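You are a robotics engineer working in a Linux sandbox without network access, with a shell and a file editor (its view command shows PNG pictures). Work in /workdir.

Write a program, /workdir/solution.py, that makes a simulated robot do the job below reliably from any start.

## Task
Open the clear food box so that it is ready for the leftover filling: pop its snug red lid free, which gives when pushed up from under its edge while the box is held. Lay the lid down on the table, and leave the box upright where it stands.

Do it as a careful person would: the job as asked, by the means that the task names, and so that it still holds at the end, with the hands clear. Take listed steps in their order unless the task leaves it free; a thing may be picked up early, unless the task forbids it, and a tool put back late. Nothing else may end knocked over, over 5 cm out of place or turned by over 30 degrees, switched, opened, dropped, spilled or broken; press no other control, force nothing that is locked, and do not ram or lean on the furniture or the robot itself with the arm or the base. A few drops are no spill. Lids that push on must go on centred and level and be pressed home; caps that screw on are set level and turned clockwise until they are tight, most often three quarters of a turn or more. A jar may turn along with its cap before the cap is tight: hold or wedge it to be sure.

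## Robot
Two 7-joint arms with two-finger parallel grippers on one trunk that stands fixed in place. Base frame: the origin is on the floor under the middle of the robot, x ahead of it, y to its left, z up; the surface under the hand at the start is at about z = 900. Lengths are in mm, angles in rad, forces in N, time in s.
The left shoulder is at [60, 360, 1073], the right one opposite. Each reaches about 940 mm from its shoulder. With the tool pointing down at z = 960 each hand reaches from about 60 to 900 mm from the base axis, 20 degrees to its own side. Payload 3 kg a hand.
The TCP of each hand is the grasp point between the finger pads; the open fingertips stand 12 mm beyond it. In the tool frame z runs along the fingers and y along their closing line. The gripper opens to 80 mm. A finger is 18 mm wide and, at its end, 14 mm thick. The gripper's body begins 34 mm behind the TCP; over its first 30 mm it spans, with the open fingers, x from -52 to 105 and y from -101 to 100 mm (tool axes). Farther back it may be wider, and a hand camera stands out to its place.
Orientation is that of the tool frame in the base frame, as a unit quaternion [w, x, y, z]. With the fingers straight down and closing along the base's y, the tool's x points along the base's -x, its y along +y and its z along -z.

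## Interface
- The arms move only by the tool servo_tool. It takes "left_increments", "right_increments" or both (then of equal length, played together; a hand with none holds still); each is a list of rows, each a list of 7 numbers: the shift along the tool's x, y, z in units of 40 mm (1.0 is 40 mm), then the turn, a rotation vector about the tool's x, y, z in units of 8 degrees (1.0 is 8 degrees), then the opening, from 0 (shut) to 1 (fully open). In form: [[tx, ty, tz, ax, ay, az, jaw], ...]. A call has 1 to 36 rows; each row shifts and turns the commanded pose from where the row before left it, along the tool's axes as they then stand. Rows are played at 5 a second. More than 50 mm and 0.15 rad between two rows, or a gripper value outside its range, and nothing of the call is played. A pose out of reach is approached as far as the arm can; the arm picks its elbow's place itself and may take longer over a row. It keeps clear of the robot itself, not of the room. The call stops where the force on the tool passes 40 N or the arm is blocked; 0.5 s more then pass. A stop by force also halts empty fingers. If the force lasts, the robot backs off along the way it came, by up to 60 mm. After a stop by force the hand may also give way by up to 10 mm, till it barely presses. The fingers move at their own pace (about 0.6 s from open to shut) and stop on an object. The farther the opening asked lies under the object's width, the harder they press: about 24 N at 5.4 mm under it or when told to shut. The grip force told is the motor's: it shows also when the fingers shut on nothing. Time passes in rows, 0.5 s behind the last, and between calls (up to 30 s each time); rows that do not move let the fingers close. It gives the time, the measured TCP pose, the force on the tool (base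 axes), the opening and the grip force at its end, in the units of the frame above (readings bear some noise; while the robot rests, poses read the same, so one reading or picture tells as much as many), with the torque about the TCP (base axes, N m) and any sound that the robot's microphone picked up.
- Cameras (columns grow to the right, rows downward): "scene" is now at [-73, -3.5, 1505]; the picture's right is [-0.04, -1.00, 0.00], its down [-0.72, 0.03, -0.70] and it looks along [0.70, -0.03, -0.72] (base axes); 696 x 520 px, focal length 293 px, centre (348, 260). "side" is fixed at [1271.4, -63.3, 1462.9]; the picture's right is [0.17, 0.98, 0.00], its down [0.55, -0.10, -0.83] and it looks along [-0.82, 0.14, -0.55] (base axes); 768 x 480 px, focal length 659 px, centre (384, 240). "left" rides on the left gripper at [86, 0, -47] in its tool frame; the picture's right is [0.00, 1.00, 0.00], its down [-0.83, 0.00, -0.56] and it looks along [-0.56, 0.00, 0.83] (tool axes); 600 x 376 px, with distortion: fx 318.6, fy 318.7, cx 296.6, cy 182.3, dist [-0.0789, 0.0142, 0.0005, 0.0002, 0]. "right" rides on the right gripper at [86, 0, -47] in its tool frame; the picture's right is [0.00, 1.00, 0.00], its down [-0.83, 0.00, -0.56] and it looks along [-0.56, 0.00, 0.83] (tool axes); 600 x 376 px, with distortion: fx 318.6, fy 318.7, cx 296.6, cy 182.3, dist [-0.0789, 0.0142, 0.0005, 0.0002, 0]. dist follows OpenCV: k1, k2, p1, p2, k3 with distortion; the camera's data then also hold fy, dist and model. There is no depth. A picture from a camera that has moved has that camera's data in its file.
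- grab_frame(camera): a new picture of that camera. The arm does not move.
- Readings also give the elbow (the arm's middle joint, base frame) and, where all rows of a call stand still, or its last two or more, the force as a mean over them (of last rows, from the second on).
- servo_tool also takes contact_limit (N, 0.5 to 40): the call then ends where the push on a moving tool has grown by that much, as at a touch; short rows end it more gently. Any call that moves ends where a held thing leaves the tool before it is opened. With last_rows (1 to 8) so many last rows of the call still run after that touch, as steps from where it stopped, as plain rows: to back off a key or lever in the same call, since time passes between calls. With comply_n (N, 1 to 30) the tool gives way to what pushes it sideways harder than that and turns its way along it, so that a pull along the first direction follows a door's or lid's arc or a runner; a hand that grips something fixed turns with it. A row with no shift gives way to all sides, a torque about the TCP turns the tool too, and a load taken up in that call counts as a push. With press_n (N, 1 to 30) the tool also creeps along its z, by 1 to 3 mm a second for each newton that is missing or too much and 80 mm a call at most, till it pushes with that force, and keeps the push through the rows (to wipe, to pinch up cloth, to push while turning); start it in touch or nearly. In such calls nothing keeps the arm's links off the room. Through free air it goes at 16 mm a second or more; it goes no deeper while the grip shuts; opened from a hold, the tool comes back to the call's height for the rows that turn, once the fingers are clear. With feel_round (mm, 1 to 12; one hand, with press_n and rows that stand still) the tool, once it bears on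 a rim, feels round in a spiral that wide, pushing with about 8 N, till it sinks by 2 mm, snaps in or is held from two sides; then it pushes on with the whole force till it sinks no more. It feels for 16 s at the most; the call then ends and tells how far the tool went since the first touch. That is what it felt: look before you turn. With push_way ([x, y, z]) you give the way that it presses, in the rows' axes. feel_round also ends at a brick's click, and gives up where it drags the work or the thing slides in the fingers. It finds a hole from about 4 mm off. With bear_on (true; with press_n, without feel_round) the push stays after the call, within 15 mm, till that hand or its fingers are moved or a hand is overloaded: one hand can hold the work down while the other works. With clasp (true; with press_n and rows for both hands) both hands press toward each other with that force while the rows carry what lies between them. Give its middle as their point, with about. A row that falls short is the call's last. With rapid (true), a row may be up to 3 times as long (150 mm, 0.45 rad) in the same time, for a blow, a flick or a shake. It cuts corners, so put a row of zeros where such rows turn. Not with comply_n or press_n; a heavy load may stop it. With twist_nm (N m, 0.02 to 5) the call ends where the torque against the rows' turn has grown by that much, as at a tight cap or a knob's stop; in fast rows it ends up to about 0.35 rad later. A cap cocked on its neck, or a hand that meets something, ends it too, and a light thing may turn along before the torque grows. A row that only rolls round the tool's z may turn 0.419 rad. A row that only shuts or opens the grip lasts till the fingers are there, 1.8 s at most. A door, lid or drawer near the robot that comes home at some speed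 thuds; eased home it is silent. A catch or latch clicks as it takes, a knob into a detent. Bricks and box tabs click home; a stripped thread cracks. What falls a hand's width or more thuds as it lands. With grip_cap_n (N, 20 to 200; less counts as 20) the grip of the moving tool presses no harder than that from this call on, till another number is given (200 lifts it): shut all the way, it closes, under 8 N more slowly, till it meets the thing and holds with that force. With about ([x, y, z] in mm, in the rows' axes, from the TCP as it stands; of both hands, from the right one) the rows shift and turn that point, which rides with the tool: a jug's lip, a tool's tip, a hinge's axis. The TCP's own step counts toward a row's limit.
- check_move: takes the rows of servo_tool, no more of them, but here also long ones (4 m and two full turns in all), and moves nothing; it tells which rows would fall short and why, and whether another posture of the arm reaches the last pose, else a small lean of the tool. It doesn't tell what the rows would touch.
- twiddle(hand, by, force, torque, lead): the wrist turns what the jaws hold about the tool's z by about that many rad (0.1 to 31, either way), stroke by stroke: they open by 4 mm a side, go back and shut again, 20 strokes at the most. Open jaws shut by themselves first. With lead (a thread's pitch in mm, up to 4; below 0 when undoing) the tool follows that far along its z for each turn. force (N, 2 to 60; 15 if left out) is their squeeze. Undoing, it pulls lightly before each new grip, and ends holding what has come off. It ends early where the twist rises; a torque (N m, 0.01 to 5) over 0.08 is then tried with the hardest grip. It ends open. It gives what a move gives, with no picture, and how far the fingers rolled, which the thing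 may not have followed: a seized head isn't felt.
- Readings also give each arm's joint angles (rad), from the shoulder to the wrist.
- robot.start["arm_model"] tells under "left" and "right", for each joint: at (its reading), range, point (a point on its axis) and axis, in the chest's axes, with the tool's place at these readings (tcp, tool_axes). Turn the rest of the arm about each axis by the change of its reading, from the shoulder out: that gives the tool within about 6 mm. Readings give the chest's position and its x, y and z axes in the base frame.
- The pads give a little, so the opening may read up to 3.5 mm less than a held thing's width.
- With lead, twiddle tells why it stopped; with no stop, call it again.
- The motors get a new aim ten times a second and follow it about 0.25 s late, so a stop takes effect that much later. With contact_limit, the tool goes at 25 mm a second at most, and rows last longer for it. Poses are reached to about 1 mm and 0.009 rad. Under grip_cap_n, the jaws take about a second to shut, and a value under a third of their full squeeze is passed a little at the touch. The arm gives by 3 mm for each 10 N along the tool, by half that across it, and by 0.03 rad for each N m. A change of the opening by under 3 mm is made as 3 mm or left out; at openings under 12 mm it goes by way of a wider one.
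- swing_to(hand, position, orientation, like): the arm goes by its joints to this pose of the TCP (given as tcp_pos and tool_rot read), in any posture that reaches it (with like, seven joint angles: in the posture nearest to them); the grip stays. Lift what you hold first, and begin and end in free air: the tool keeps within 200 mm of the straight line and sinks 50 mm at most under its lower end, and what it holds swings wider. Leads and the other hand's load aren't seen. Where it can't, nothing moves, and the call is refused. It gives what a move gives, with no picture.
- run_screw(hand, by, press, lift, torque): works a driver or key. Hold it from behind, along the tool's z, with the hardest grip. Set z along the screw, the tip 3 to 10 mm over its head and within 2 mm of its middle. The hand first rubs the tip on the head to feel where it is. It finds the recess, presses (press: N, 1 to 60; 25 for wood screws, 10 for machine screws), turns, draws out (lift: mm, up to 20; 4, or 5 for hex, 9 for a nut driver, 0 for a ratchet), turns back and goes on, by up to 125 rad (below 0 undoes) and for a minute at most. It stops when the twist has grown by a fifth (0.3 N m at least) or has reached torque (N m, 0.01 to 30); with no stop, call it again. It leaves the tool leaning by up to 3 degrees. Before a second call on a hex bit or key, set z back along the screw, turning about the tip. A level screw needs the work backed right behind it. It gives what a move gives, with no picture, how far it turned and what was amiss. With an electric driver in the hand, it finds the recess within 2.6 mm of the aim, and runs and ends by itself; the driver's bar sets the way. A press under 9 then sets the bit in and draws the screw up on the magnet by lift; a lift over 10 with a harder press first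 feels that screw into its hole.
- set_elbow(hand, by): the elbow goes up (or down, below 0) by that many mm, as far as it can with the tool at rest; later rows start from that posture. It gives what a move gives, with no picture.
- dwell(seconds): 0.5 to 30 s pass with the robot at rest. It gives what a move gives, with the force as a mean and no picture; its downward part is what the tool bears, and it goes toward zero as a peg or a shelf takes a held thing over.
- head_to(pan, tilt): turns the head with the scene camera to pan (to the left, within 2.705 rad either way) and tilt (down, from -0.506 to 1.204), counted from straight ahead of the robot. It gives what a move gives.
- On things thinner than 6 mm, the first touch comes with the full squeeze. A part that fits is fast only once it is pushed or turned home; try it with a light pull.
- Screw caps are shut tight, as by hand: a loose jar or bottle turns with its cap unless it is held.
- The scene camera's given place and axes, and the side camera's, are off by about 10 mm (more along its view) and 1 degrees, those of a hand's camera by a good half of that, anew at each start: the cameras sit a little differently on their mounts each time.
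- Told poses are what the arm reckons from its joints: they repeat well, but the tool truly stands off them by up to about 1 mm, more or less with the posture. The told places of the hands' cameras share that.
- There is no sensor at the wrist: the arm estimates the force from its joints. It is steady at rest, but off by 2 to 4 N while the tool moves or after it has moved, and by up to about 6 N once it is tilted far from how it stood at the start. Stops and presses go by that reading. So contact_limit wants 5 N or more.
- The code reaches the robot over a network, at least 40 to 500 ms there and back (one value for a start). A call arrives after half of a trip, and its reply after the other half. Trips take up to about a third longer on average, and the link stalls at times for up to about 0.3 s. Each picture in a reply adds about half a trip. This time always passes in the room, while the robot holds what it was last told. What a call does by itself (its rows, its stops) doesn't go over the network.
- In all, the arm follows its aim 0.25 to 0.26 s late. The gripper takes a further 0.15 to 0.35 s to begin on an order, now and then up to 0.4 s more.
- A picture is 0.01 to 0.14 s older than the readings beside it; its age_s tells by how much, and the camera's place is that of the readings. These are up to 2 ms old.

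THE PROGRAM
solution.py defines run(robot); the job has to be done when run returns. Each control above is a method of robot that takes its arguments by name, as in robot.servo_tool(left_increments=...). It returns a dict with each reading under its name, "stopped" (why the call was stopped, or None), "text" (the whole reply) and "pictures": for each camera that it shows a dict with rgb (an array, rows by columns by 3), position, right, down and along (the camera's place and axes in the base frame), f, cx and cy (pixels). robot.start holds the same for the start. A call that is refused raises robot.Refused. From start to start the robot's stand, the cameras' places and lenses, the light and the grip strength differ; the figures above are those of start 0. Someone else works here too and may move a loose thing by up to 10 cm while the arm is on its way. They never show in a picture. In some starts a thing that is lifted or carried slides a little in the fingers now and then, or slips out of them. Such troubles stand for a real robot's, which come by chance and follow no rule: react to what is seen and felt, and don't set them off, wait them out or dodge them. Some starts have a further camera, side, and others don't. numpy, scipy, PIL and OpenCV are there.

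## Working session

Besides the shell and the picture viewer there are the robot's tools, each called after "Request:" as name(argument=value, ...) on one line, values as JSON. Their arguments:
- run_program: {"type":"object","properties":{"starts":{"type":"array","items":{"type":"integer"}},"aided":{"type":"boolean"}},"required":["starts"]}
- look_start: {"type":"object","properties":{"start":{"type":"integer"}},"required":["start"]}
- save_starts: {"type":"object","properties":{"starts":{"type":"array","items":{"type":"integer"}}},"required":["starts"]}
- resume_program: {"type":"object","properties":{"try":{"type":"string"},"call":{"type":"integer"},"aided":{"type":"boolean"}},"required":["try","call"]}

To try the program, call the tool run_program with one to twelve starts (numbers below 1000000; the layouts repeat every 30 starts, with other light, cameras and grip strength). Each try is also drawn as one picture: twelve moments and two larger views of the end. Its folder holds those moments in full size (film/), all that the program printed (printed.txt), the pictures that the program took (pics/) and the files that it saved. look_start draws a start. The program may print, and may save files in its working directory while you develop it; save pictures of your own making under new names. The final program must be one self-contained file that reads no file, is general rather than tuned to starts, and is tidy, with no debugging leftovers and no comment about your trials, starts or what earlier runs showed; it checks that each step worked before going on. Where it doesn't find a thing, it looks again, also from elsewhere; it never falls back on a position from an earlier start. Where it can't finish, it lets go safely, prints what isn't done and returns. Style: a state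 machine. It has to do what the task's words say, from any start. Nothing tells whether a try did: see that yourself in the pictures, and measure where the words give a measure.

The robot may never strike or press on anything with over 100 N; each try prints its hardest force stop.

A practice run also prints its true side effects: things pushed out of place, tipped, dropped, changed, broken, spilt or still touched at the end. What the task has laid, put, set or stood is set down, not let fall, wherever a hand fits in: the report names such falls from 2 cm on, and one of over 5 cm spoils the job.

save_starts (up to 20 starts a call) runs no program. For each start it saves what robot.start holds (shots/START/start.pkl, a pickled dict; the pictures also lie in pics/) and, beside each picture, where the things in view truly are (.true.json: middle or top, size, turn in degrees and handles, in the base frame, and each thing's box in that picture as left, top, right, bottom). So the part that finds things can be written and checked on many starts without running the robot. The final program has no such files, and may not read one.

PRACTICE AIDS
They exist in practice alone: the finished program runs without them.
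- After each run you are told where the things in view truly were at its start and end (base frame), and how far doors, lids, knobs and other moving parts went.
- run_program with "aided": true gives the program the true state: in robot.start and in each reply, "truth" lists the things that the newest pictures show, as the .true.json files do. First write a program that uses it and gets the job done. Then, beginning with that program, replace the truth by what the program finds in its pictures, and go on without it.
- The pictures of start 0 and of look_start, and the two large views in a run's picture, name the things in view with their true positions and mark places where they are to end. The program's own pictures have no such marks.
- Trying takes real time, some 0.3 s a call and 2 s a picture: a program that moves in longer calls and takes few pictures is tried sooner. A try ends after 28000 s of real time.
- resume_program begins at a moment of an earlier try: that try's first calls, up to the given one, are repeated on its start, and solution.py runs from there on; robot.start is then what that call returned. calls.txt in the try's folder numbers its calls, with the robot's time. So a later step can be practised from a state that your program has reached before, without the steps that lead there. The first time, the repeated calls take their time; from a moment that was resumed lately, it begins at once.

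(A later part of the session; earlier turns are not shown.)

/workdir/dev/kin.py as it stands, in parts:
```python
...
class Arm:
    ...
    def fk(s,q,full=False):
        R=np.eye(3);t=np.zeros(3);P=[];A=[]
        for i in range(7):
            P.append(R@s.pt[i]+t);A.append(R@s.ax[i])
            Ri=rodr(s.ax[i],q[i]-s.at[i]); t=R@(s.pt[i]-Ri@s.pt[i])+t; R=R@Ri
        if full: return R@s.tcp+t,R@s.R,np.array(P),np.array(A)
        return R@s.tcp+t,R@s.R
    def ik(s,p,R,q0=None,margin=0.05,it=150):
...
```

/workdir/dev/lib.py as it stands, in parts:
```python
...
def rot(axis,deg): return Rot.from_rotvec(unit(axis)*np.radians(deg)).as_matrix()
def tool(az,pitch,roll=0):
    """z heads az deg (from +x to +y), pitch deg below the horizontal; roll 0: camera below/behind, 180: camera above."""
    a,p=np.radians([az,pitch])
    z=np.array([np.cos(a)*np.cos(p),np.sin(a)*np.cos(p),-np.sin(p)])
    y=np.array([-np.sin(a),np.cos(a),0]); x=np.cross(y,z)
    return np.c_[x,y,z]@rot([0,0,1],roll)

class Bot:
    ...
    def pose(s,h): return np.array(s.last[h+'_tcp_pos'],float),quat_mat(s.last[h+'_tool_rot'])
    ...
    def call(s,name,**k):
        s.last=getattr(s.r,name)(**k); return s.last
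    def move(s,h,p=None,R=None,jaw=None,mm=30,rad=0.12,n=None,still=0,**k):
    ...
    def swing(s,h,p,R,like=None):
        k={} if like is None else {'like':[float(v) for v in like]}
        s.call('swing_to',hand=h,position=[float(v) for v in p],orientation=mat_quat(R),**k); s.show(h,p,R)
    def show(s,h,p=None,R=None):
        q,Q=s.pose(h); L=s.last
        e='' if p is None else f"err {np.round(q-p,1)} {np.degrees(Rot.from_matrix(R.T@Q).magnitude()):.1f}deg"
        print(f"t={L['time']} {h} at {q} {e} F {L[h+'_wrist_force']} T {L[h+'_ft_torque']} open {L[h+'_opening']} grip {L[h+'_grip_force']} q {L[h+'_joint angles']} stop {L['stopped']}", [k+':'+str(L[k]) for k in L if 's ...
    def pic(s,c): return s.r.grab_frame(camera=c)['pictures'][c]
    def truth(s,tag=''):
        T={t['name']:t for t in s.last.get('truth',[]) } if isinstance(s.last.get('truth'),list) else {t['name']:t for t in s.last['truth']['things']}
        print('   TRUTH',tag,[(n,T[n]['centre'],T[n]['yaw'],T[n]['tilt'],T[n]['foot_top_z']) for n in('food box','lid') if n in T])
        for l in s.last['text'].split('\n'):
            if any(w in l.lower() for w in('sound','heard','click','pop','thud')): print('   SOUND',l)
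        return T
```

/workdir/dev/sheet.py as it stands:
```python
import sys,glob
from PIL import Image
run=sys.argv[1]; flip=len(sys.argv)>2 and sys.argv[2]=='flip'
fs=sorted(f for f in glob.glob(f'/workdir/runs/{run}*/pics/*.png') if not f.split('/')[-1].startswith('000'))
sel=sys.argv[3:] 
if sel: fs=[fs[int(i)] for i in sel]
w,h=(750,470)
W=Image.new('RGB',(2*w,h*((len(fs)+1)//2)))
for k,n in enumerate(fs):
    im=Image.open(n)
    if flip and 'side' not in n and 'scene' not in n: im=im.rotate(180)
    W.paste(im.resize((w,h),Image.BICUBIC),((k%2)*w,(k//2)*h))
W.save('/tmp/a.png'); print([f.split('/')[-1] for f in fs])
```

View /tmp/a.png

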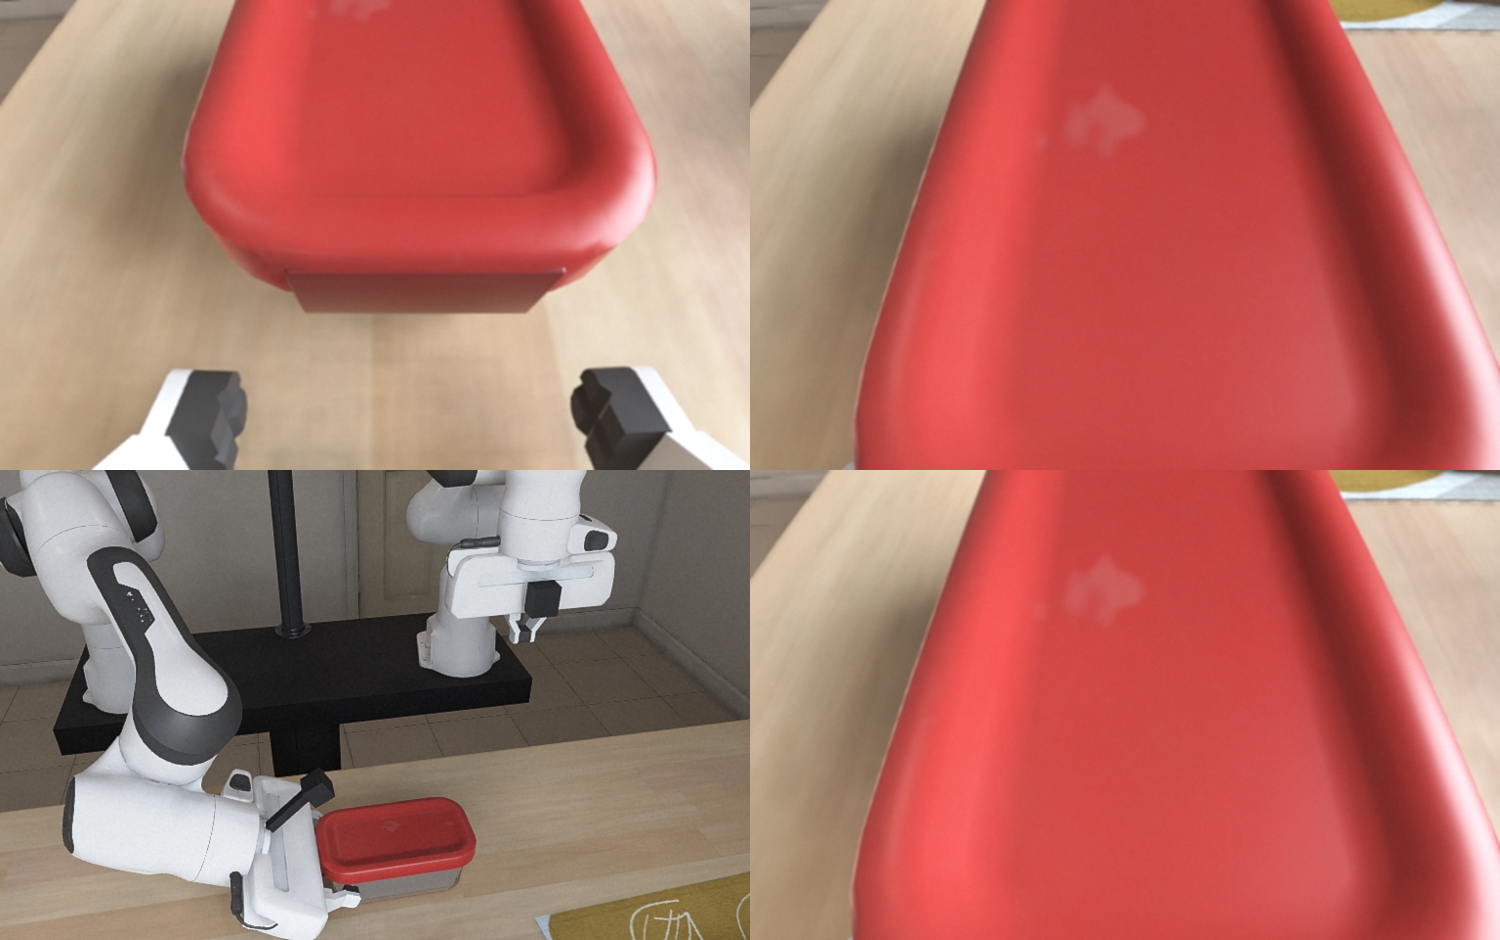

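```bash
cd /workdir && python3 - <<'EOF'
s=open('dev/lib.py').read()
s=s.replace("""        print(f"t={L['time']} {h} at {q} {e} F {L[h+'_wrist_force']} T {L[h+'_ft_torque']} open {L[h+'_opening']} grip {L[h+'_grip_force']} q {L[h+'_joint angles']} stop {L['stopped']}", [k+':'+str(L[k]) for k in L if 'sound' in k])""",
"""        o='left' if h=='right' else 'right'
        print(f"{L['time']} {h[0]} {q} {e} F{L[h+'_wrist_force']} oF{L[o+'_wrist_force']} op {L[h+'_opening']}/{L[o+'_opening']} g {L[h+'_grip_force']}", L['stopped'] or '', *[k+':'+str(L[k]) for k in L if 'sound' in k or 'hear' in k])""")
s=s.replace("print('   TRUTH',tag,[(n,T[n]['centre'],T[n]['yaw'],T[n]['tilt'],T[n]['foot_top_z']) for n in('food box','lid') if n in T])",
"print('      ',tag,*[f\"{n[:4]} {[int(v) for v in T[n]['centre']]} y{T[n]['yaw']:.0f} t{T[n]['tilt']} z{[int(v) for v in T[n]['foot_top_z']]}\" for n in('food box','lid') if n in T])")
open('dev/lib.py','w').write(s)
EOF
cat dev/lib.py > solution.py && cat >> solution.py <<'EOF'

def run(robot):
    b=Bot(robot); b.jaw['right']=0; b.jaw['left']=0
    R=tool(-90,28,180)
    b.swing('left',(780,230,1050),R,like=[0.02,0.82,0.14,1.38,1.09,1.14,1.08])
    b.move('left',(780,180,940),R); b.move('left',(780,160,931),R); b.move('left',(780,142,931),R,mm=4); b.pic('side'); b.truth()
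    for z in range(933,975,3):
        b.move('left',(780,142,z),R,mm=1.5,still=2); b.truth()
    b.pic('side')
EOF
```

```text
(no output)
```

Request:
resume_program(try="006_start0", call=46, aided=true)

```text
start 0: the program ran to its end; ended at 111 s after 20 calls; force stops 0; side effects: food box is still touched; food box/cap is still touched; picture: runs/007_start0/film.png
truly, at the start (base frame, mm): food box middle [780.0, 50.0, 930.0], turned -90.0 degrees; lid middle [780.0, 50.0, 959.0], turned -90.0 degrees
truly, at the end (base frame, mm): food box middle [780.0, 51.0, 941.0], turned -90.0 degrees; lid middle [779.0, 47.0, 977.0], turned -90.0 degrees; left table drawer middle [829.0, 350.0, 778.0], slid to 0.0 (shut 0.0, open 360.0); right table drawer middle [829.0, -250.0, 778.0], slid to 0.0 (shut 0.0, open 360.0); pumpkin filling middle [1098.0, 51.0, 932.0]; glass mixing bowl middle [1103.0, 52.0, 951.0], turned -90.0 degrees; stained baking tray middle [1089.0, -310.0, 912.0], turned -89.0 degrees
truly, parts that move: left table drawer slides from 0 (shut) to 360 (open) mm: 0 at the start, 0 to 0 on the way, 0 at the end; right table drawer slides from 0 (shut) to 360 (open) mm: 0 at the start, 0 to 0 on the way, 0 at the end
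0 t1 z[900, 962] lid [779, 50, 960] y-90 t1 z[951, 969]
90.4 l [779.5 142.  939.1] err [-0.5  0.   0.1] 0.5deg F[-0.1, -1.3, -1.4] oF[-3.0, -0.6, 0.7] op 0.0/78.1 g 17.4 
        food [779, 51, 932] y-90 t2 z[900, 965] lid [779, 50, 961] y-90 t2 z[950, 973]
92.1 l [779.7 141.7 942.3] err [-0.3 -0.3  0.3] 0.5deg F[-0.4, -1.7, -1.1] oF[-2.5, -0.7, 1.7] op 0.0/78.1 g 17.5 
        food [779, 51, 934] y-90 t3 z[899, 968] lid [779, 49, 963] y-90 t3 z[950, 976]
93.8 l [780.2 142.1 945.1] err [0.2 0.1 0.1] 0.3deg F[-0.5, -2.4, -0.2] oF[-1.9, 0.3, 1.8] op 0.0/78.1 g 17.2  heard:pop
        food [779, 51, 933] y-90 t2 z[899, 966] lid [779, 50, 965] y-90 t4 z[951, 979]
   SOUND heard: pop
95.5 l [780.3 142.3 948.1] err [0.3 0.3 0.1] 0.4deg F[-1.2, -3.1, -0.6] oF[-2.3, 0.5, 1.6] op 0.0/78.1 g 17.1 
        food [779, 51, 932] y-90 t2 z[900, 965] lid [779, 50, 966] y-90 t5 z[951, 982]
97.1 l [779.9 142.1 950.8] err [-0.1  0.1 -0.2] 0.3deg F[-0.2, -2.6, -0.7] oF[-2.5, 0.2, 1.1] op 0.0/78.1 g 17.6 
        food [779, 51, 932] y-90 t1 z[900, 964] lid [779, 49, 967] y-90 t6 z[950, 984]
99.0 l [780.  141.8 953.7] err [ 0.  -0.2 -0.3] 0.2deg F[0.3, -2.6, -1.8] oF[-1.6, 0.4, 0.9] op 0.0/78.1 g 17.2 
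        food [779, 51, 932] y-90 t1 z[900, 964] lid [779, 49, 968] y-90 t7 z[949, 987]
100.9 l [780.  141.8 956.6] err [ 0.  -0.2 -0.4] 0.2deg F[1.0, -2.0, -2.7] oF[-1.9, 0.3, 1.8] op 0.0/78.1 g 17.1 
        food [779, 51, 933] y-90 t2 z[899, 967] lid [779, 49, 970] y-90 t8 z[950, 990]
102.8 l [780.1 142.5 960. ] err [0.1 0.5 0. ] 0.2deg F[1.2, -2.0, -4.0] oF[-2.4, 0.2, 2.1] op 0.0/78.1 g 17.3 
        food [779, 51, 934] y-90 t3 z[899, 970] lid [779, 48, 971] y-90 t9 z[949, 993]
104.6 l [780.1 141.9 962.4] err [ 0.1 -0.1 -0.6] 0.5deg F[0.9, -0.7, -5.6] oF[-2.4, -1.2, 2.4] op 0.0/78.1 g 17.4 
        food [779, 50, 936] y-90 t4 z[899, 972] lid [779, 47, 972] y-90 t10 z[949, 995]
106.5 l [780.  141.7 965.9] err [ 0.  -0.3 -0.1] 0.4deg F[-0.1, -0.5, -6.7] oF[-1.7, 0.3, 4.1] op 0.0/78.1 g 17.3 
        food [780, 51, 938] y-90 t5 z[900, 976] lid [779, 47, 974] y-90 t11 z[950, 999]
108.4 l [779.8 142.4 969.5] err [-0.2  0.4  0.5] 0.2deg F[-0.7, -0.9, -7.4] oF[-2.2, 0.8, 4.2] op 0.0/78.1 g 16.6 
        food [779, 51, 939] y-90 t6 z[900, 979] lid [779, 47, 976] y-90 t12 z[950, 1002]
110.1 l [780.3 142.2 971.4] err [ 0.3  0.2 -0.6] 0.2deg F[-0.8, -0.9, -8.2] oF[-1.7, 1.0, 5.0] op 0.0/78.1 g 17.0 
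        food [780, 51, 941] y-90 t7 z[900, 981] lid [779, 47, 977] y-90 t12 z[951, 1004]
```

```bash
cd /workdir; head -14 runs/007*/printed.txt | cut -c1-160;  python3 -c "
from PIL import Image
import glob
fs=sorted(glob.glob('runs/007*/pics/*side.png'));print(fs)
W=Image.new('RGB',(1800,600))
for k,f in enumerate(fs[-2:]): W.paste(Image.open(f).crop((250,270,565,480)).resize((900,600),Image.BICUBIC),(900*k,0))
W.save('/tmp/a.png')"
```

```text
79.6 l [ 780.4  230.1 1049.9] err [ 0.4  0.1 -0.1] 0.3deg F[-1.8, -1.1, -2.9] oF[-2.6, -0.4, -0.5] op 0.0/78.1 g 17.5 
81.5 l [780.7 179.8 940.8] err [ 0.7 -0.2  0.8] 0.3deg F[0.4, -2.2, -1.7] oF[-3.2, -0.2, -0.7] op 0.0/78.1 g 17.3 
82.6 l [780.1 160.  930.8] err [ 0.1  0.  -0.2] 0.2deg F[-0.8, 0.4, -2.4] oF[-3.3, 0.1, -0.3] op 0.0/78.1 g 16.9 
84.5 l [779.1 141.9 930.4] err [-0.9 -0.1 -0.6] 0.2deg F[-1.4, -1.2, -1.8] oF[-2.7, 0.2, -0.5] op 0.0/78.1 g 16.6 
        food [779, 51, 930] y-90 t0 z[900, 961] lid [779, 51, 959] y-90 t0 z[951, 968]
86.7 l [780.5 141.9 933. ] err [ 0.5 -0.1  0. ] 0.5deg F[-1.6, -0.7, -1.0] oF[-3.0, 0.0, -0.7] op 0.0/78.1 g 16.5 
        food [779, 51, 930] y-90 t0 z[900, 961] lid [779, 51, 959] y-90 t0 z[951, 968]
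88.6 l [780.3 142.1 935.7] err [ 0.3  0.1 -0.3] 0.3deg F[-2.0, -0.8, -2.3] oF[-2.6, 0.0, -0.4] op 0.0/78.1 g 17.4 
        food [779, 51, 931] y-90 t1 z[900, 962] lid [779, 50, 960] y-90 t1 z[951, 969]
90.4 l [779.5 142.  939.1] err [-0.5  0.   0.1] 0.5deg F[-0.1, -1.3, -1.4] oF[-3.0, -0.6, 0.7] op 0.0/78.1 g 17.4 
        food [779, 51, 932] y-90 t2 z[900, 965] lid [779, 50, 961] y-90 t2 z[950, 973]
92.1 l [779.7 141.7 942.3] err [-0.3 -0.3  0.3] 0.5deg F[-0.4, -1.7, -1.1] oF[-2.5, -0.7, 1.7] op 0.0/78.1 g 17.5 
        food [779, 51, 934] y-90 t3 z[899, 968] lid [779, 49, 963] y-90 t3 z[950, 976]
93.8 l [780.2 142.1 945.1] err [0.2 0.1 0.1] 0.3deg F[-0.5, -2.4, -0.2] oF[-1.9, 0.3, 1.8] op 0.0/78.1 g 17.2  heard:pop
['runs/007_start0/pics/065_side.png', 'runs/007_start0/pics/085_side.png']
```

View /tmp/a.png

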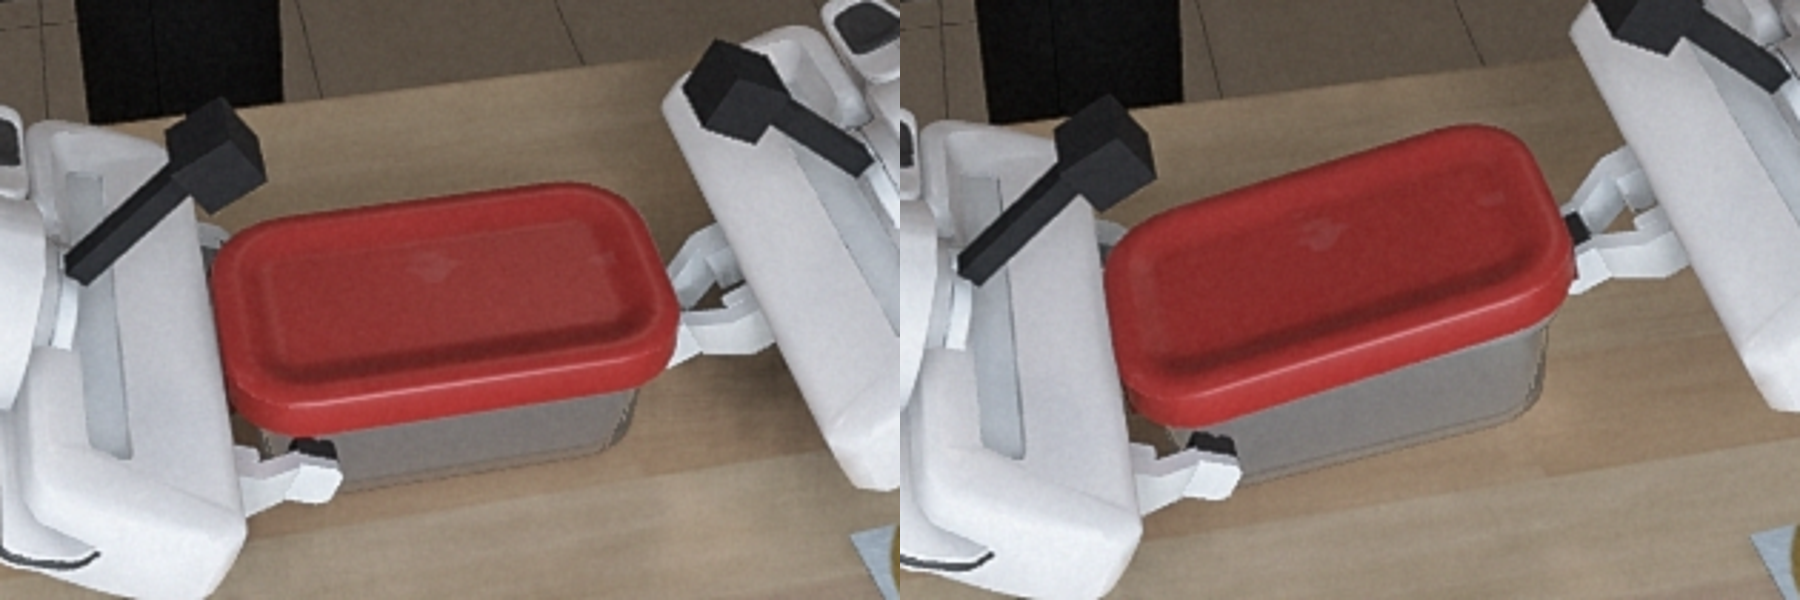

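```bash
cd /workdir/dev && cat > t1.py <<'EOF'
from kin import *; from lib import *
np.set_printoptions(precision=2,suppress=True,linewidth=150)
L=Arm('left');Rr=Arm('right')
for p,R in [((731,60,962),tool(0,42,90)),((781,10,962),tool(0,42,90)),((881,10,962),tool(0,42,90)),((610,60,940),tool(0,60,90)),((610,60,980),tool(0,42,90)),((680,60,1050),tool(0,42,90))]:
    q,e,a=L.ik(np.array(p,float),R,[0.36,0.47,0.07,1.79,-1.2,0.5,0]); x,Q,P,A=L.fk(q,True)
    print(p,q,round(e,1),round(a,2),P[3],P[5])
for x in range(830,940,10):
    q,e,a=Rr.ik(np.array((x,-62,933),float),tool(90,25,180),[0.16,0.89,0.15,1.28,1.13,1.03,1.16]); print(x,q,round(e,1),round(a,2))
EOF
python3 t1.py; cd ..; cat dev/lib.py > solution.py && cat >> solution.py <<'EOF'

def run(robot):
    b=Bot(robot); b.jaw['right']=0; b.jaw['left']=0
    th=43; R=tool(0,th,90); z=R[:,2]; u=R[:,1]
    A=np.array([730,65,951.])
    d=4
    P=A+u*10.3+z*(d-12)
    b.move('left',jaw=0.5,still=1)
    b.swing('left',P-z*60+[0,0,30],R,like=[0.36,0.47,0.07,1.79,-1.2,0.5,0])
    b.move('left',P-z*30,R); b.pic('left')
    b.move('left',P,R,mm=5); b.pic('left'); b.truth()
    b.move('left',jaw=0,still=2); b.pic('left'); b.truth()
    for h in range(2,22,2):
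        b.move('left',P+[0,0,h],R,mm=2); b.truth()
    b.pic('left'); b.pic('side')
    b.move('left',P+[0,0,35],R,mm=3); b.truth(); b.pic('side')
EOF
```

```text
(731, 60, 962) [ 0.38  0.52  0.01  1.79 -1.46  0.29  0.15] 0.0 0.0 [ 271.27  275.43 1307.24] [ 585.79  146.99 1110.11]
(781, 10, 962) [ 0.37  0.7   0.08  1.53 -1.26  0.38 -0.07] 0.0 0.0 [ 305.05  256.83 1262.62] [ 623.33   97.74 1096.27]
(881, 10, 962) [ 0.3   1.04  0.2   0.99 -1.01  0.49 -0.48] 0.1 0.0 [ 354.92  251.71 1162.19] [ 700.12   88.22 1070.59]
(610, 60, 940) [ 0.27  0.3   0.21  2.16 -0.96  0.35 -0.26] 0.0 0.0 [ 219.44  298.33 1351.26] [ 487.1   145.02 1108.08]
(610, 60, 980) [ 0.46  0.21  0.03  2.17 -1.62  0.36  0.39] 0.0 0.0 [ 191.4   293.22 1364.4 ] [ 478.28  141.51 1143.1 ]
(680, 60, 1050) [ 0.35  0.25  0.09  1.99 -1.27  0.35 -0.04] 0.0 0.0 [ 205.61  299.63 1359.01] [ 523.98  147.86 1186.11]
830 [0.1  1.09 0.15 0.95 1.11 1.18 1.22] 0.0 0.0
840 [0.11 1.16 0.15 0.84 1.09 1.2  1.27] 0.1 0.0
850 [0.12 1.25 0.14 0.68 1.07 1.24 1.32] 0.1 0.0
860 [-0.05  1.54  1.12  0.42  0.02  1.21  1.57] 2.5 0.0
870 [-0.18  1.48  1.13  0.68  0.01  1.09  1.57] 13.1 0.01
880 [-0.18  1.48  1.12  0.68  0.01  1.09  1.57] 22.5 0.01
890 [-0.18  1.48  1.11  0.68  0.01  1.08  1.57] 32.0 0.02
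900 [-0.19  1.48  1.11  0.68  0.01  1.08  1.57] 41.5 0.03
910 [-0.19  1.48  1.1   0.68  0.01  1.08  1.57] 51.0 0.03
920 [-0.19  1.48  1.1   0.68  0.01  1.08  1.57] 60.5 0.04
930 [-0.19  1.47  1.09  0.68  0.01  1.08  1.57] 70.0 0.05
```

Request:
resume_program(try="006_start0", call=46, aided=true)

```text
start 0: the program ran to its end; ended at 105 s after 22 calls; force stops 0; side effects: food box is still touched; food box/cap is still touched; picture: runs/008_start0/film.png
truly, at the start (base frame, mm): food box middle [780.0, 50.0, 930.0], turned -90.0 degrees; lid middle [780.0, 50.0, 959.0], turned -90.0 degrees
truly, at the end (base frame, mm): food box middle [779.0, 50.0, 930.0], turned -90.0 degrees; lid middle [780.0, 50.0, 993.0], turned -90.0 degrees; right table drawer middle [829.0, -250.0, 778.0], slid to 0.0 (shut 0.0, open 360.0); pumpkin filling middle [1098.0, 51.0, 932.0]; glass mixing bowl middle [1103.0, 52.0, 951.0], turned -90.0 degrees; left table drawer middle [829.0, 350.0, 778.0], slid to 0.0 (shut 0.0, open 360.0); stained baking tray middle [1089.0, -310.0, 912.0], turned -89.0 degrees; burnt pumpkin scrap middle [1182.0, -176.0, 904.0], turned -90.0 degrees
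truly, parts that move: right table drawer slides from 0 (shut) to 360 (open) mm: 0 at the start, 0 to 0 on the way, 0 at the end; left table drawer slides from 0 (shut) to 360 (open) mm: 0 at the start, 0 to 0 on the way, 0 at the end
0, 961] lid [779, 50, 959] y-90 t0 z[951, 968]
88.3 l [731.4  65.1 964.3] err [0.7 0.1 1. ] 0.4deg F[-1.4, 0.4, 0.3] oF[-4.3, -0.2, -1.0] op 19.8/78.1 g 23.9 
        food [779, 50, 930] y-90 t0 z[900, 961] lid [779, 50, 959] y-90 t0 z[951, 968]
90.0 l [731.4  65.5 964.6] err [ 0.2  0.5 -1.4] 0.2deg F[0.3, 0.4, -1.0] oF[-4.8, 0.5, -0.6] op 19.8/78.1 g 24.1 
        food [779, 51, 930] y-90 t0 z[900, 961] lid [779, 51, 960] y-90 t0 z[951, 968]
91.2 l [731.1  64.7 966.3] err [-0.1 -0.3 -1.7] 0.4deg F[-0.4, 0.0, -4.8] oF[-4.0, -0.1, 1.1] op 19.8/78.1 g 23.8 
        food [779, 50, 932] y-90 t1 z[900, 963] lid [779, 50, 961] y-90 t1 z[951, 971]
92.5 l [731.   64.4 971.3] err [-0.2 -0.6  1.3] 0.4deg F[-0.9, 0.0, -1.0] oF[-2.9, 1.2, -1.6] op 19.5/78.1 g 23.6  heard:pop
        food [779, 50, 931] y-90 t0 z[900, 961] lid [779, 50, 965] y-90 t1 z[955, 975]
   SOUND heard: pop
93.6 l [730.7  65.2 971.7] err [-0.5  0.2 -0.3] 0.2deg F[-1.6, -1.1, -0.8] oF[-3.0, 1.7, -1.3] op 19.5/78.1 g 24.0 
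        food [779, 51, 930] y-90 t0 z[900, 961] lid [779, 51, 966] y-90 t2 z[955, 976]
94.9 l [731.6  64.9 974.3] err [ 0.4 -0.1  0.3] 0.1deg F[-3.5, -1.6, -0.7] oF[-1.8, 1.8, -0.7] op 19.5/78.1 g 24.1 
        food [779, 50, 930] y-90 t0 z[900, 961] lid [780, 50, 968] y-90 t2 z[958, 978]
96.0 l [731.8  65.4 976.5] err [0.6 0.4 0.5] 0.3deg F[-3.2, -1.5, -0.2] oF[-2.9, 1.8, -1.3] op 19.5/78.1 g 23.8 
        food [779, 51, 930] y-90 t0 z[900, 961] lid [780, 51, 970] y-90 t2 z[960, 980]
97.3 l [730.4  65.4 978.2] err [-0.8  0.4  0.2] 0.3deg F[-2.2, -0.6, -0.2] oF[-2.4, 1.9, -1.4] op 19.2/78.1 g 24.0 
        food [779, 50, 930] y-90 t0 z[900, 961] lid [779, 51, 972] y-90 t2 z[961, 982]
98.3 l [731.4  64.6 979.5] err [ 0.2 -0.4 -0.5] 0.2deg F[-1.7, -0.2, -1.2] oF[-2.8, 1.6, -1.3] op 19.2/78.1 g 24.4 
        food [779, 50, 930] y-90 t0 z[900, 961] lid [780, 50, 973] y-90 t2 z[963, 984]
99.6 l [731.3  64.6 981.7] err [ 0.1 -0.4 -0.3] 0.2deg F[-1.7, 0.8, -1.4] oF[-2.8, 1.7, -1.4] op 19.2/78.1 g 24.0 
        food [779, 50, 930] y-90 t0 z[900, 961] lid [780, 50, 975] y-90 t2 z[965, 986]
100.9 l [731.2  65.5 984. ] err [0.  0.5 0. ] 0.5deg F[-2.3, 0.0, -2.6] oF[-2.8, 1.8, -1.5] op 19.2/78.1 g 24.3 
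        food [779, 50, 930] y-90 t0 z[900, 961] lid [779, 51, 978] y-90 t1 z[968, 988]
103.9 l [731.5  64.8 999.5] err [ 0.3 -0.2  0.5] 0.3deg F[-3.0, -0.3, -1.8] oF[-2.8, 2.0, -1.4] op 19.2/78.1 g 24.1 
        food [779, 50, 930] y-90 t0 z[900, 961] lid [780, 50, 993] y-90 t2 z[982, 1003]
```

```bash
cd /workdir; head -7 runs/008*/printed.txt | cut -c1-160;  python3 dev/sheet.py 008 no -6 -5 -4 -3 -2 -1
```

```text
78.9 l [ 599.8  251.  1099.5] err [0.  0.2 0. ] 0.6deg F[0.0, -0.9, -1.2] oF[-2.4, -0.4, -1.0] op 40.0/78.1 g 0.0 
81.7 l [ 687.2   64.9 1034.4] err [-0.1 -0.1 -0.5] 0.2deg F[-2.4, -1.1, -2.2] oF[-2.5, -0.2, -0.7] op 40.0/78.1 g 0.1 
83.0 l [709.3  64.9 985.9] err [ 0.1 -0.1  1.5] 0.1deg F[-3.2, -1.3, -1.4] oF[-2.5, -0.4, -0.8] op 40.0/78.1 g 0.1 
85.8 l [730.7  65.  963.3] err [-0.5  0.  -0.7] 0.5deg F[-2.7, -0.9, -1.8] oF[-2.7, -0.7, -0.8] op 40.0/78.1 g 0.0 
        food [779, 50, 930] y-90 t0 z[900, 961] lid [779, 50, 959] y-90 t0 z[951, 968]
88.3 l [731.4  65.1 964.3] err [0.7 0.1 1. ] 0.4deg F[-1.4, 0.4, 0.3] oF[-4.3, -0.2, -1.0] op 19.8/78.1 g 23.9 
        food [779, 50, 930] y-90 t0 z[900, 961] lid [779, 50, 959] y-90 t0 z[951, 968]
['065_left.png', '067_left.png', '070_left.png', '083_left.png', '084_side.png', '086_side.png']
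```

View /tmp/a.png

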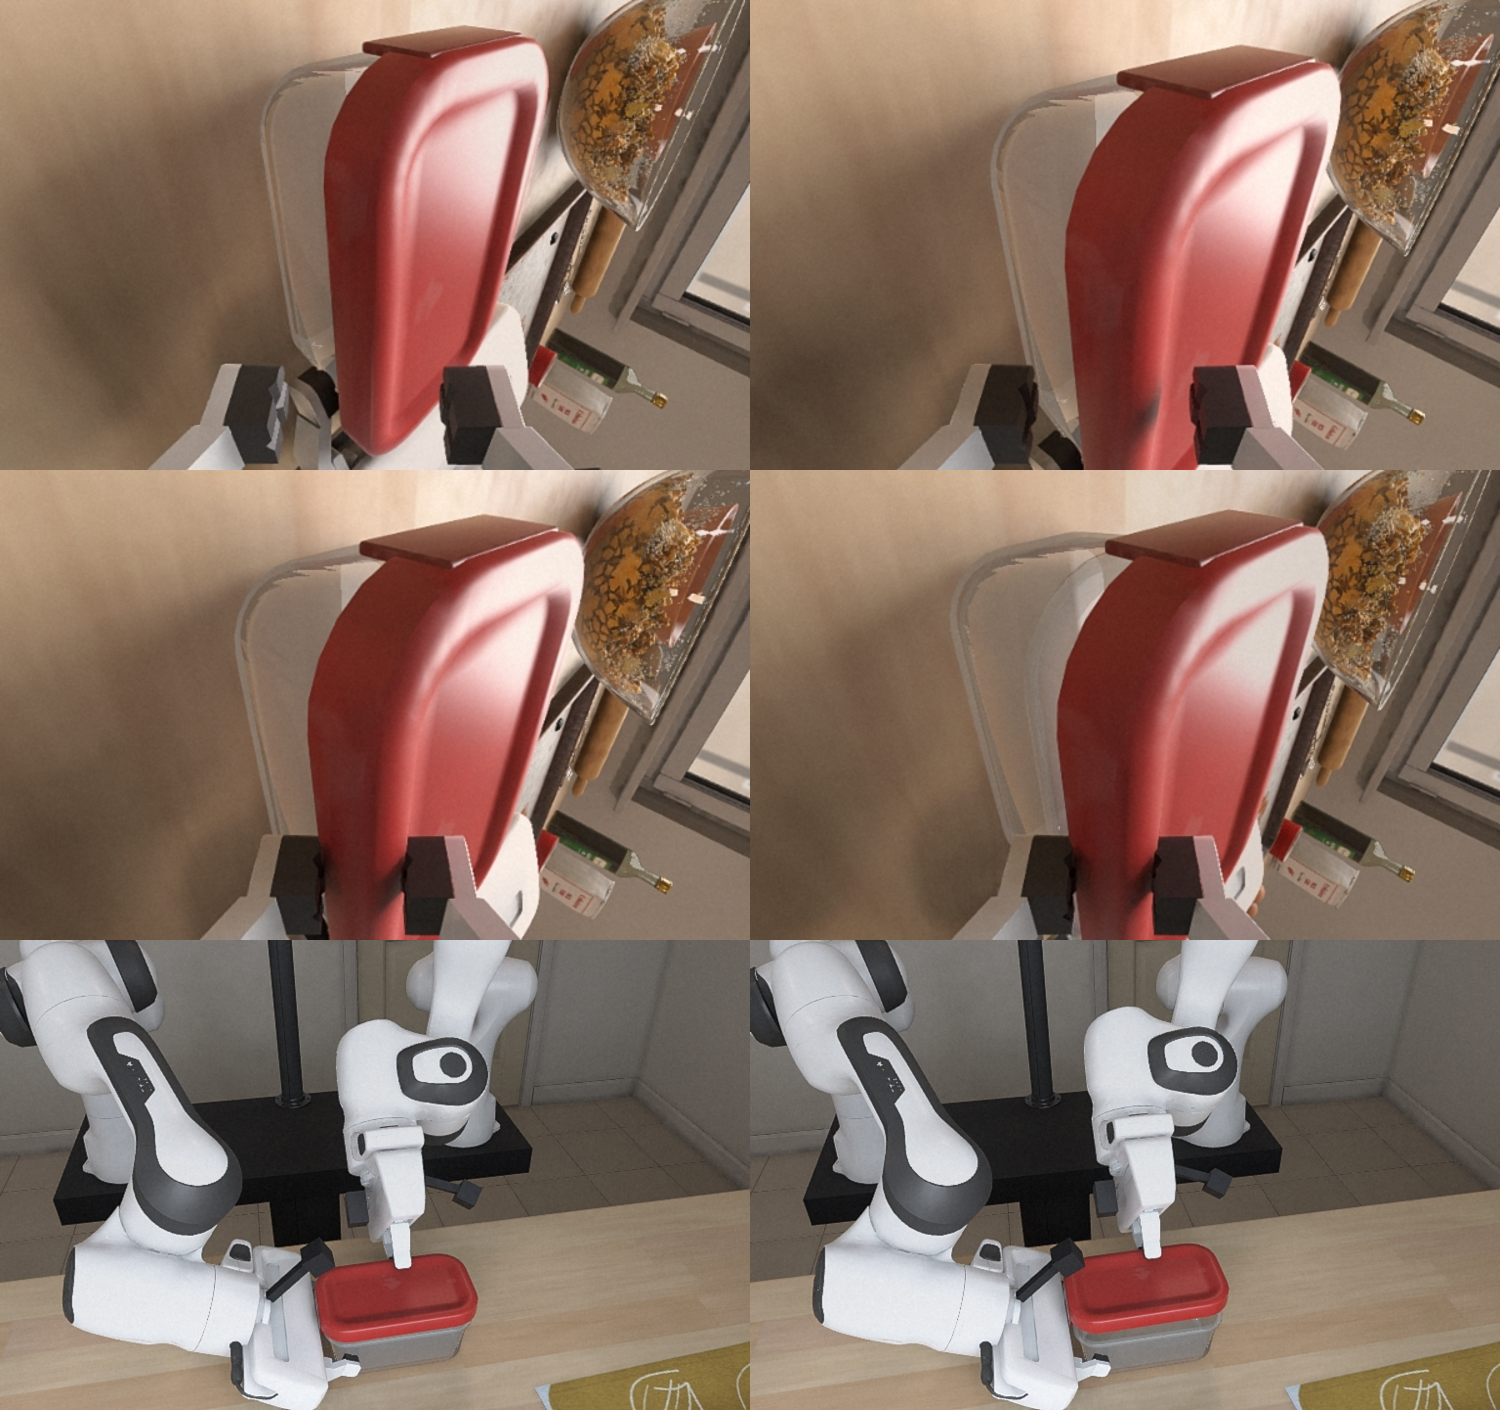

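```bash
cd /workdir/dev && cat > ortho.py <<'EOF'
import numpy as np, cv2, pickle
def project(c,P):
    d=np.asarray(P,float)-c['position']
    z=d@c['along']; z=np.where(z>1,z,np.nan)
    x=d@c['right']/z; y=d@c['down']/z
    if 'dist' in c:
        k1,k2,p1,p2,k3=c['dist']; r2=x*x+y*y; g=1+k1*r2+k2*r2**2+k3*r2**3
        x,y=x*g+2*p1*x*y+p2*(r2+2*x*x), y*g+p1*(r2+2*y*y)+2*p2*x*y
    return np.stack([c['cx']+c['f']*x,c['cy']+c.get('fy',c['f'])*y],-1)
if __name__=='__main__':
    X,Y=np.meshgrid(np.arange(1150,450,-2.),np.arange(600,-600,-2.),indexing='ij')
    rows=[]
    for s in (0,1,2):
        d=pickle.load(open(f'/workdir/shots/{s}/start.pkl','rb')); r=[]
        for n in('scene','left','right'):
            c=d['pictures'][n]
            uv=np.nan_to_num(project(c,np.stack([X,Y,0*X+900],-1)),nan=-9).astype('f4')
            im=cv2.remap(c['rgb'],uv[...,0],uv[...,1],cv2.INTER_LINEAR)
            for x in range(500,1150,100): cv2.line(im,(0,(1150-x)//2),(600,(1150-x)//2),(0,0,255),1); cv2.putText(im,str(x),(0,(1150-x)//2),0,.4,(0,0,255))
            for y in range(-400,600,200): cv2.line(im,((600-y)//2,0),((600-y)//2,350),(0,0,255),1); cv2.putText(im,str(y),((600-y)//2,345),0,.4,(0,0,255))
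            r.append(im)
        rows.append(np.hstack(r))
    cv2.imwrite('/tmp/a.png',np.vstack(rows)[...,::-1])
EOF
python3 ortho.py
```

```text
(no output)
```

View /tmp/a.png

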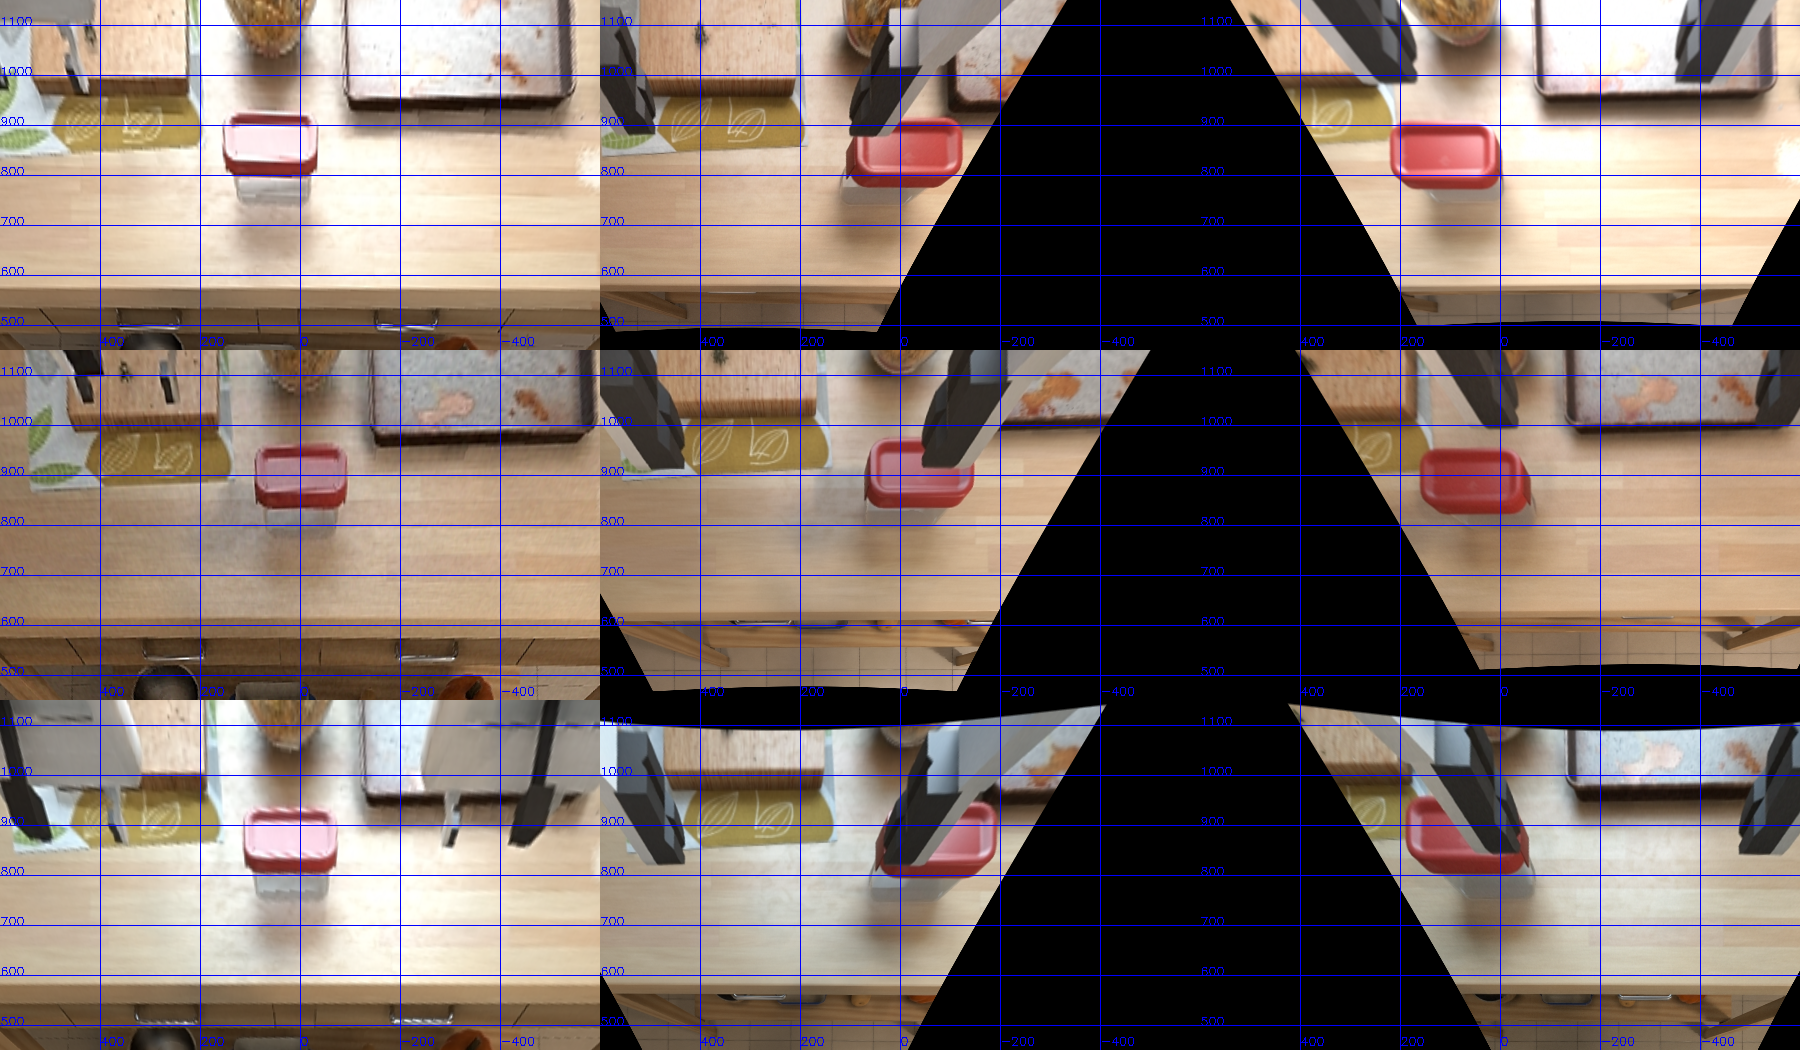

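```bash
cd /workdir && cat > dev/aided1.py <<'EOF'

def run(robot):
    b=Bot(robot)
    def box():
        T=b.truth(); t=T.get('food box') or T['lid']; return np.array([*t['centre'][:2],900.]),t['yaw']+90
    b.pic('scene'); b.call('dwell',seconds=0.5)
    c,yaw=box()
    def H(s,h=33): 
        return c+rot([0,0,1],yaw)@[0,-s,h],tool(90+yaw,26,180)
    def Pn(back=0,th=43,d=5):
        R=tool(yaw,th,90); A=c+rot([0,0,1],yaw)@[-49,5,51]
        return A+R[:,1]*10.3+R[:,2]*(d-12-back),R
    b.move('left',jaw=0.5,still=1)
    b.swing('right',*H(170,140),like=[0.16,0.89,0.15,1.28,1.13,1.03,1.16]); c,yaw=box()
    b.swing('left',*Pn(120),like=[0.36,0.47,0.07,1.79,-1.2,0.5,0]); c,yaw=box()
    for _ in range(3):
        b.move('right',*H(130,60)); o=c; c,yaw=box()
        if np.linalg.norm(o-c)>3: continue
        b.move('right',*H(110)); o=c; c,yaw=box()
        if np.linalg.norm(o-c)<3: break
    b.move('right',*H(80),mm=8); box()
    b.move('right',*H(63),mm=4); box()
    b.move('right',jaw=0,still=2); c,yaw=box()
    b.move('left',*Pn(25)); c,yaw=box()
    b.move('left',*Pn(0),mm=5); box()
    b.move('left',jaw=0,still=2); box()
    P,R=Pn(0)
    b.move('left',P+[0,0,12],R,mm=2); box()
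    b.move('left',P+[0,0,30],R,mm=4); box()
    A=c+[-49-60,215,0]; R2=tool(0,60,90)
    def at(a,R): return A+[0,0,a]+R[:,1]*10+R[:,2]*(5-12),R
    b.move('left',*at(81,tool(0,43,90)),mm=15); box()
    b.move('left',*at(33,R2),mm=8); box()
    b.move('left',*at(25,R2),mm=3); box()
    b.move('left',*at(20,R2),mm=3); box()
    b.move('left',*at(16,R2),mm=3); box()
    b.move('left',jaw=0.4,still=2); box()
    p,_=b.pose('left')
    b.move('left',p+[-12,0,3],mm=4); box()
    b.move('left',p+[-40,0,90]); box()
    b.move('right',jaw=1,still=2); box()
    b.move('right',*H(120),mm=8); box()
    b.move('right',*H(170,140)); box()
EOF
cat dev/lib.py dev/aided1.py > solution.py
```

```text
(no output)
```

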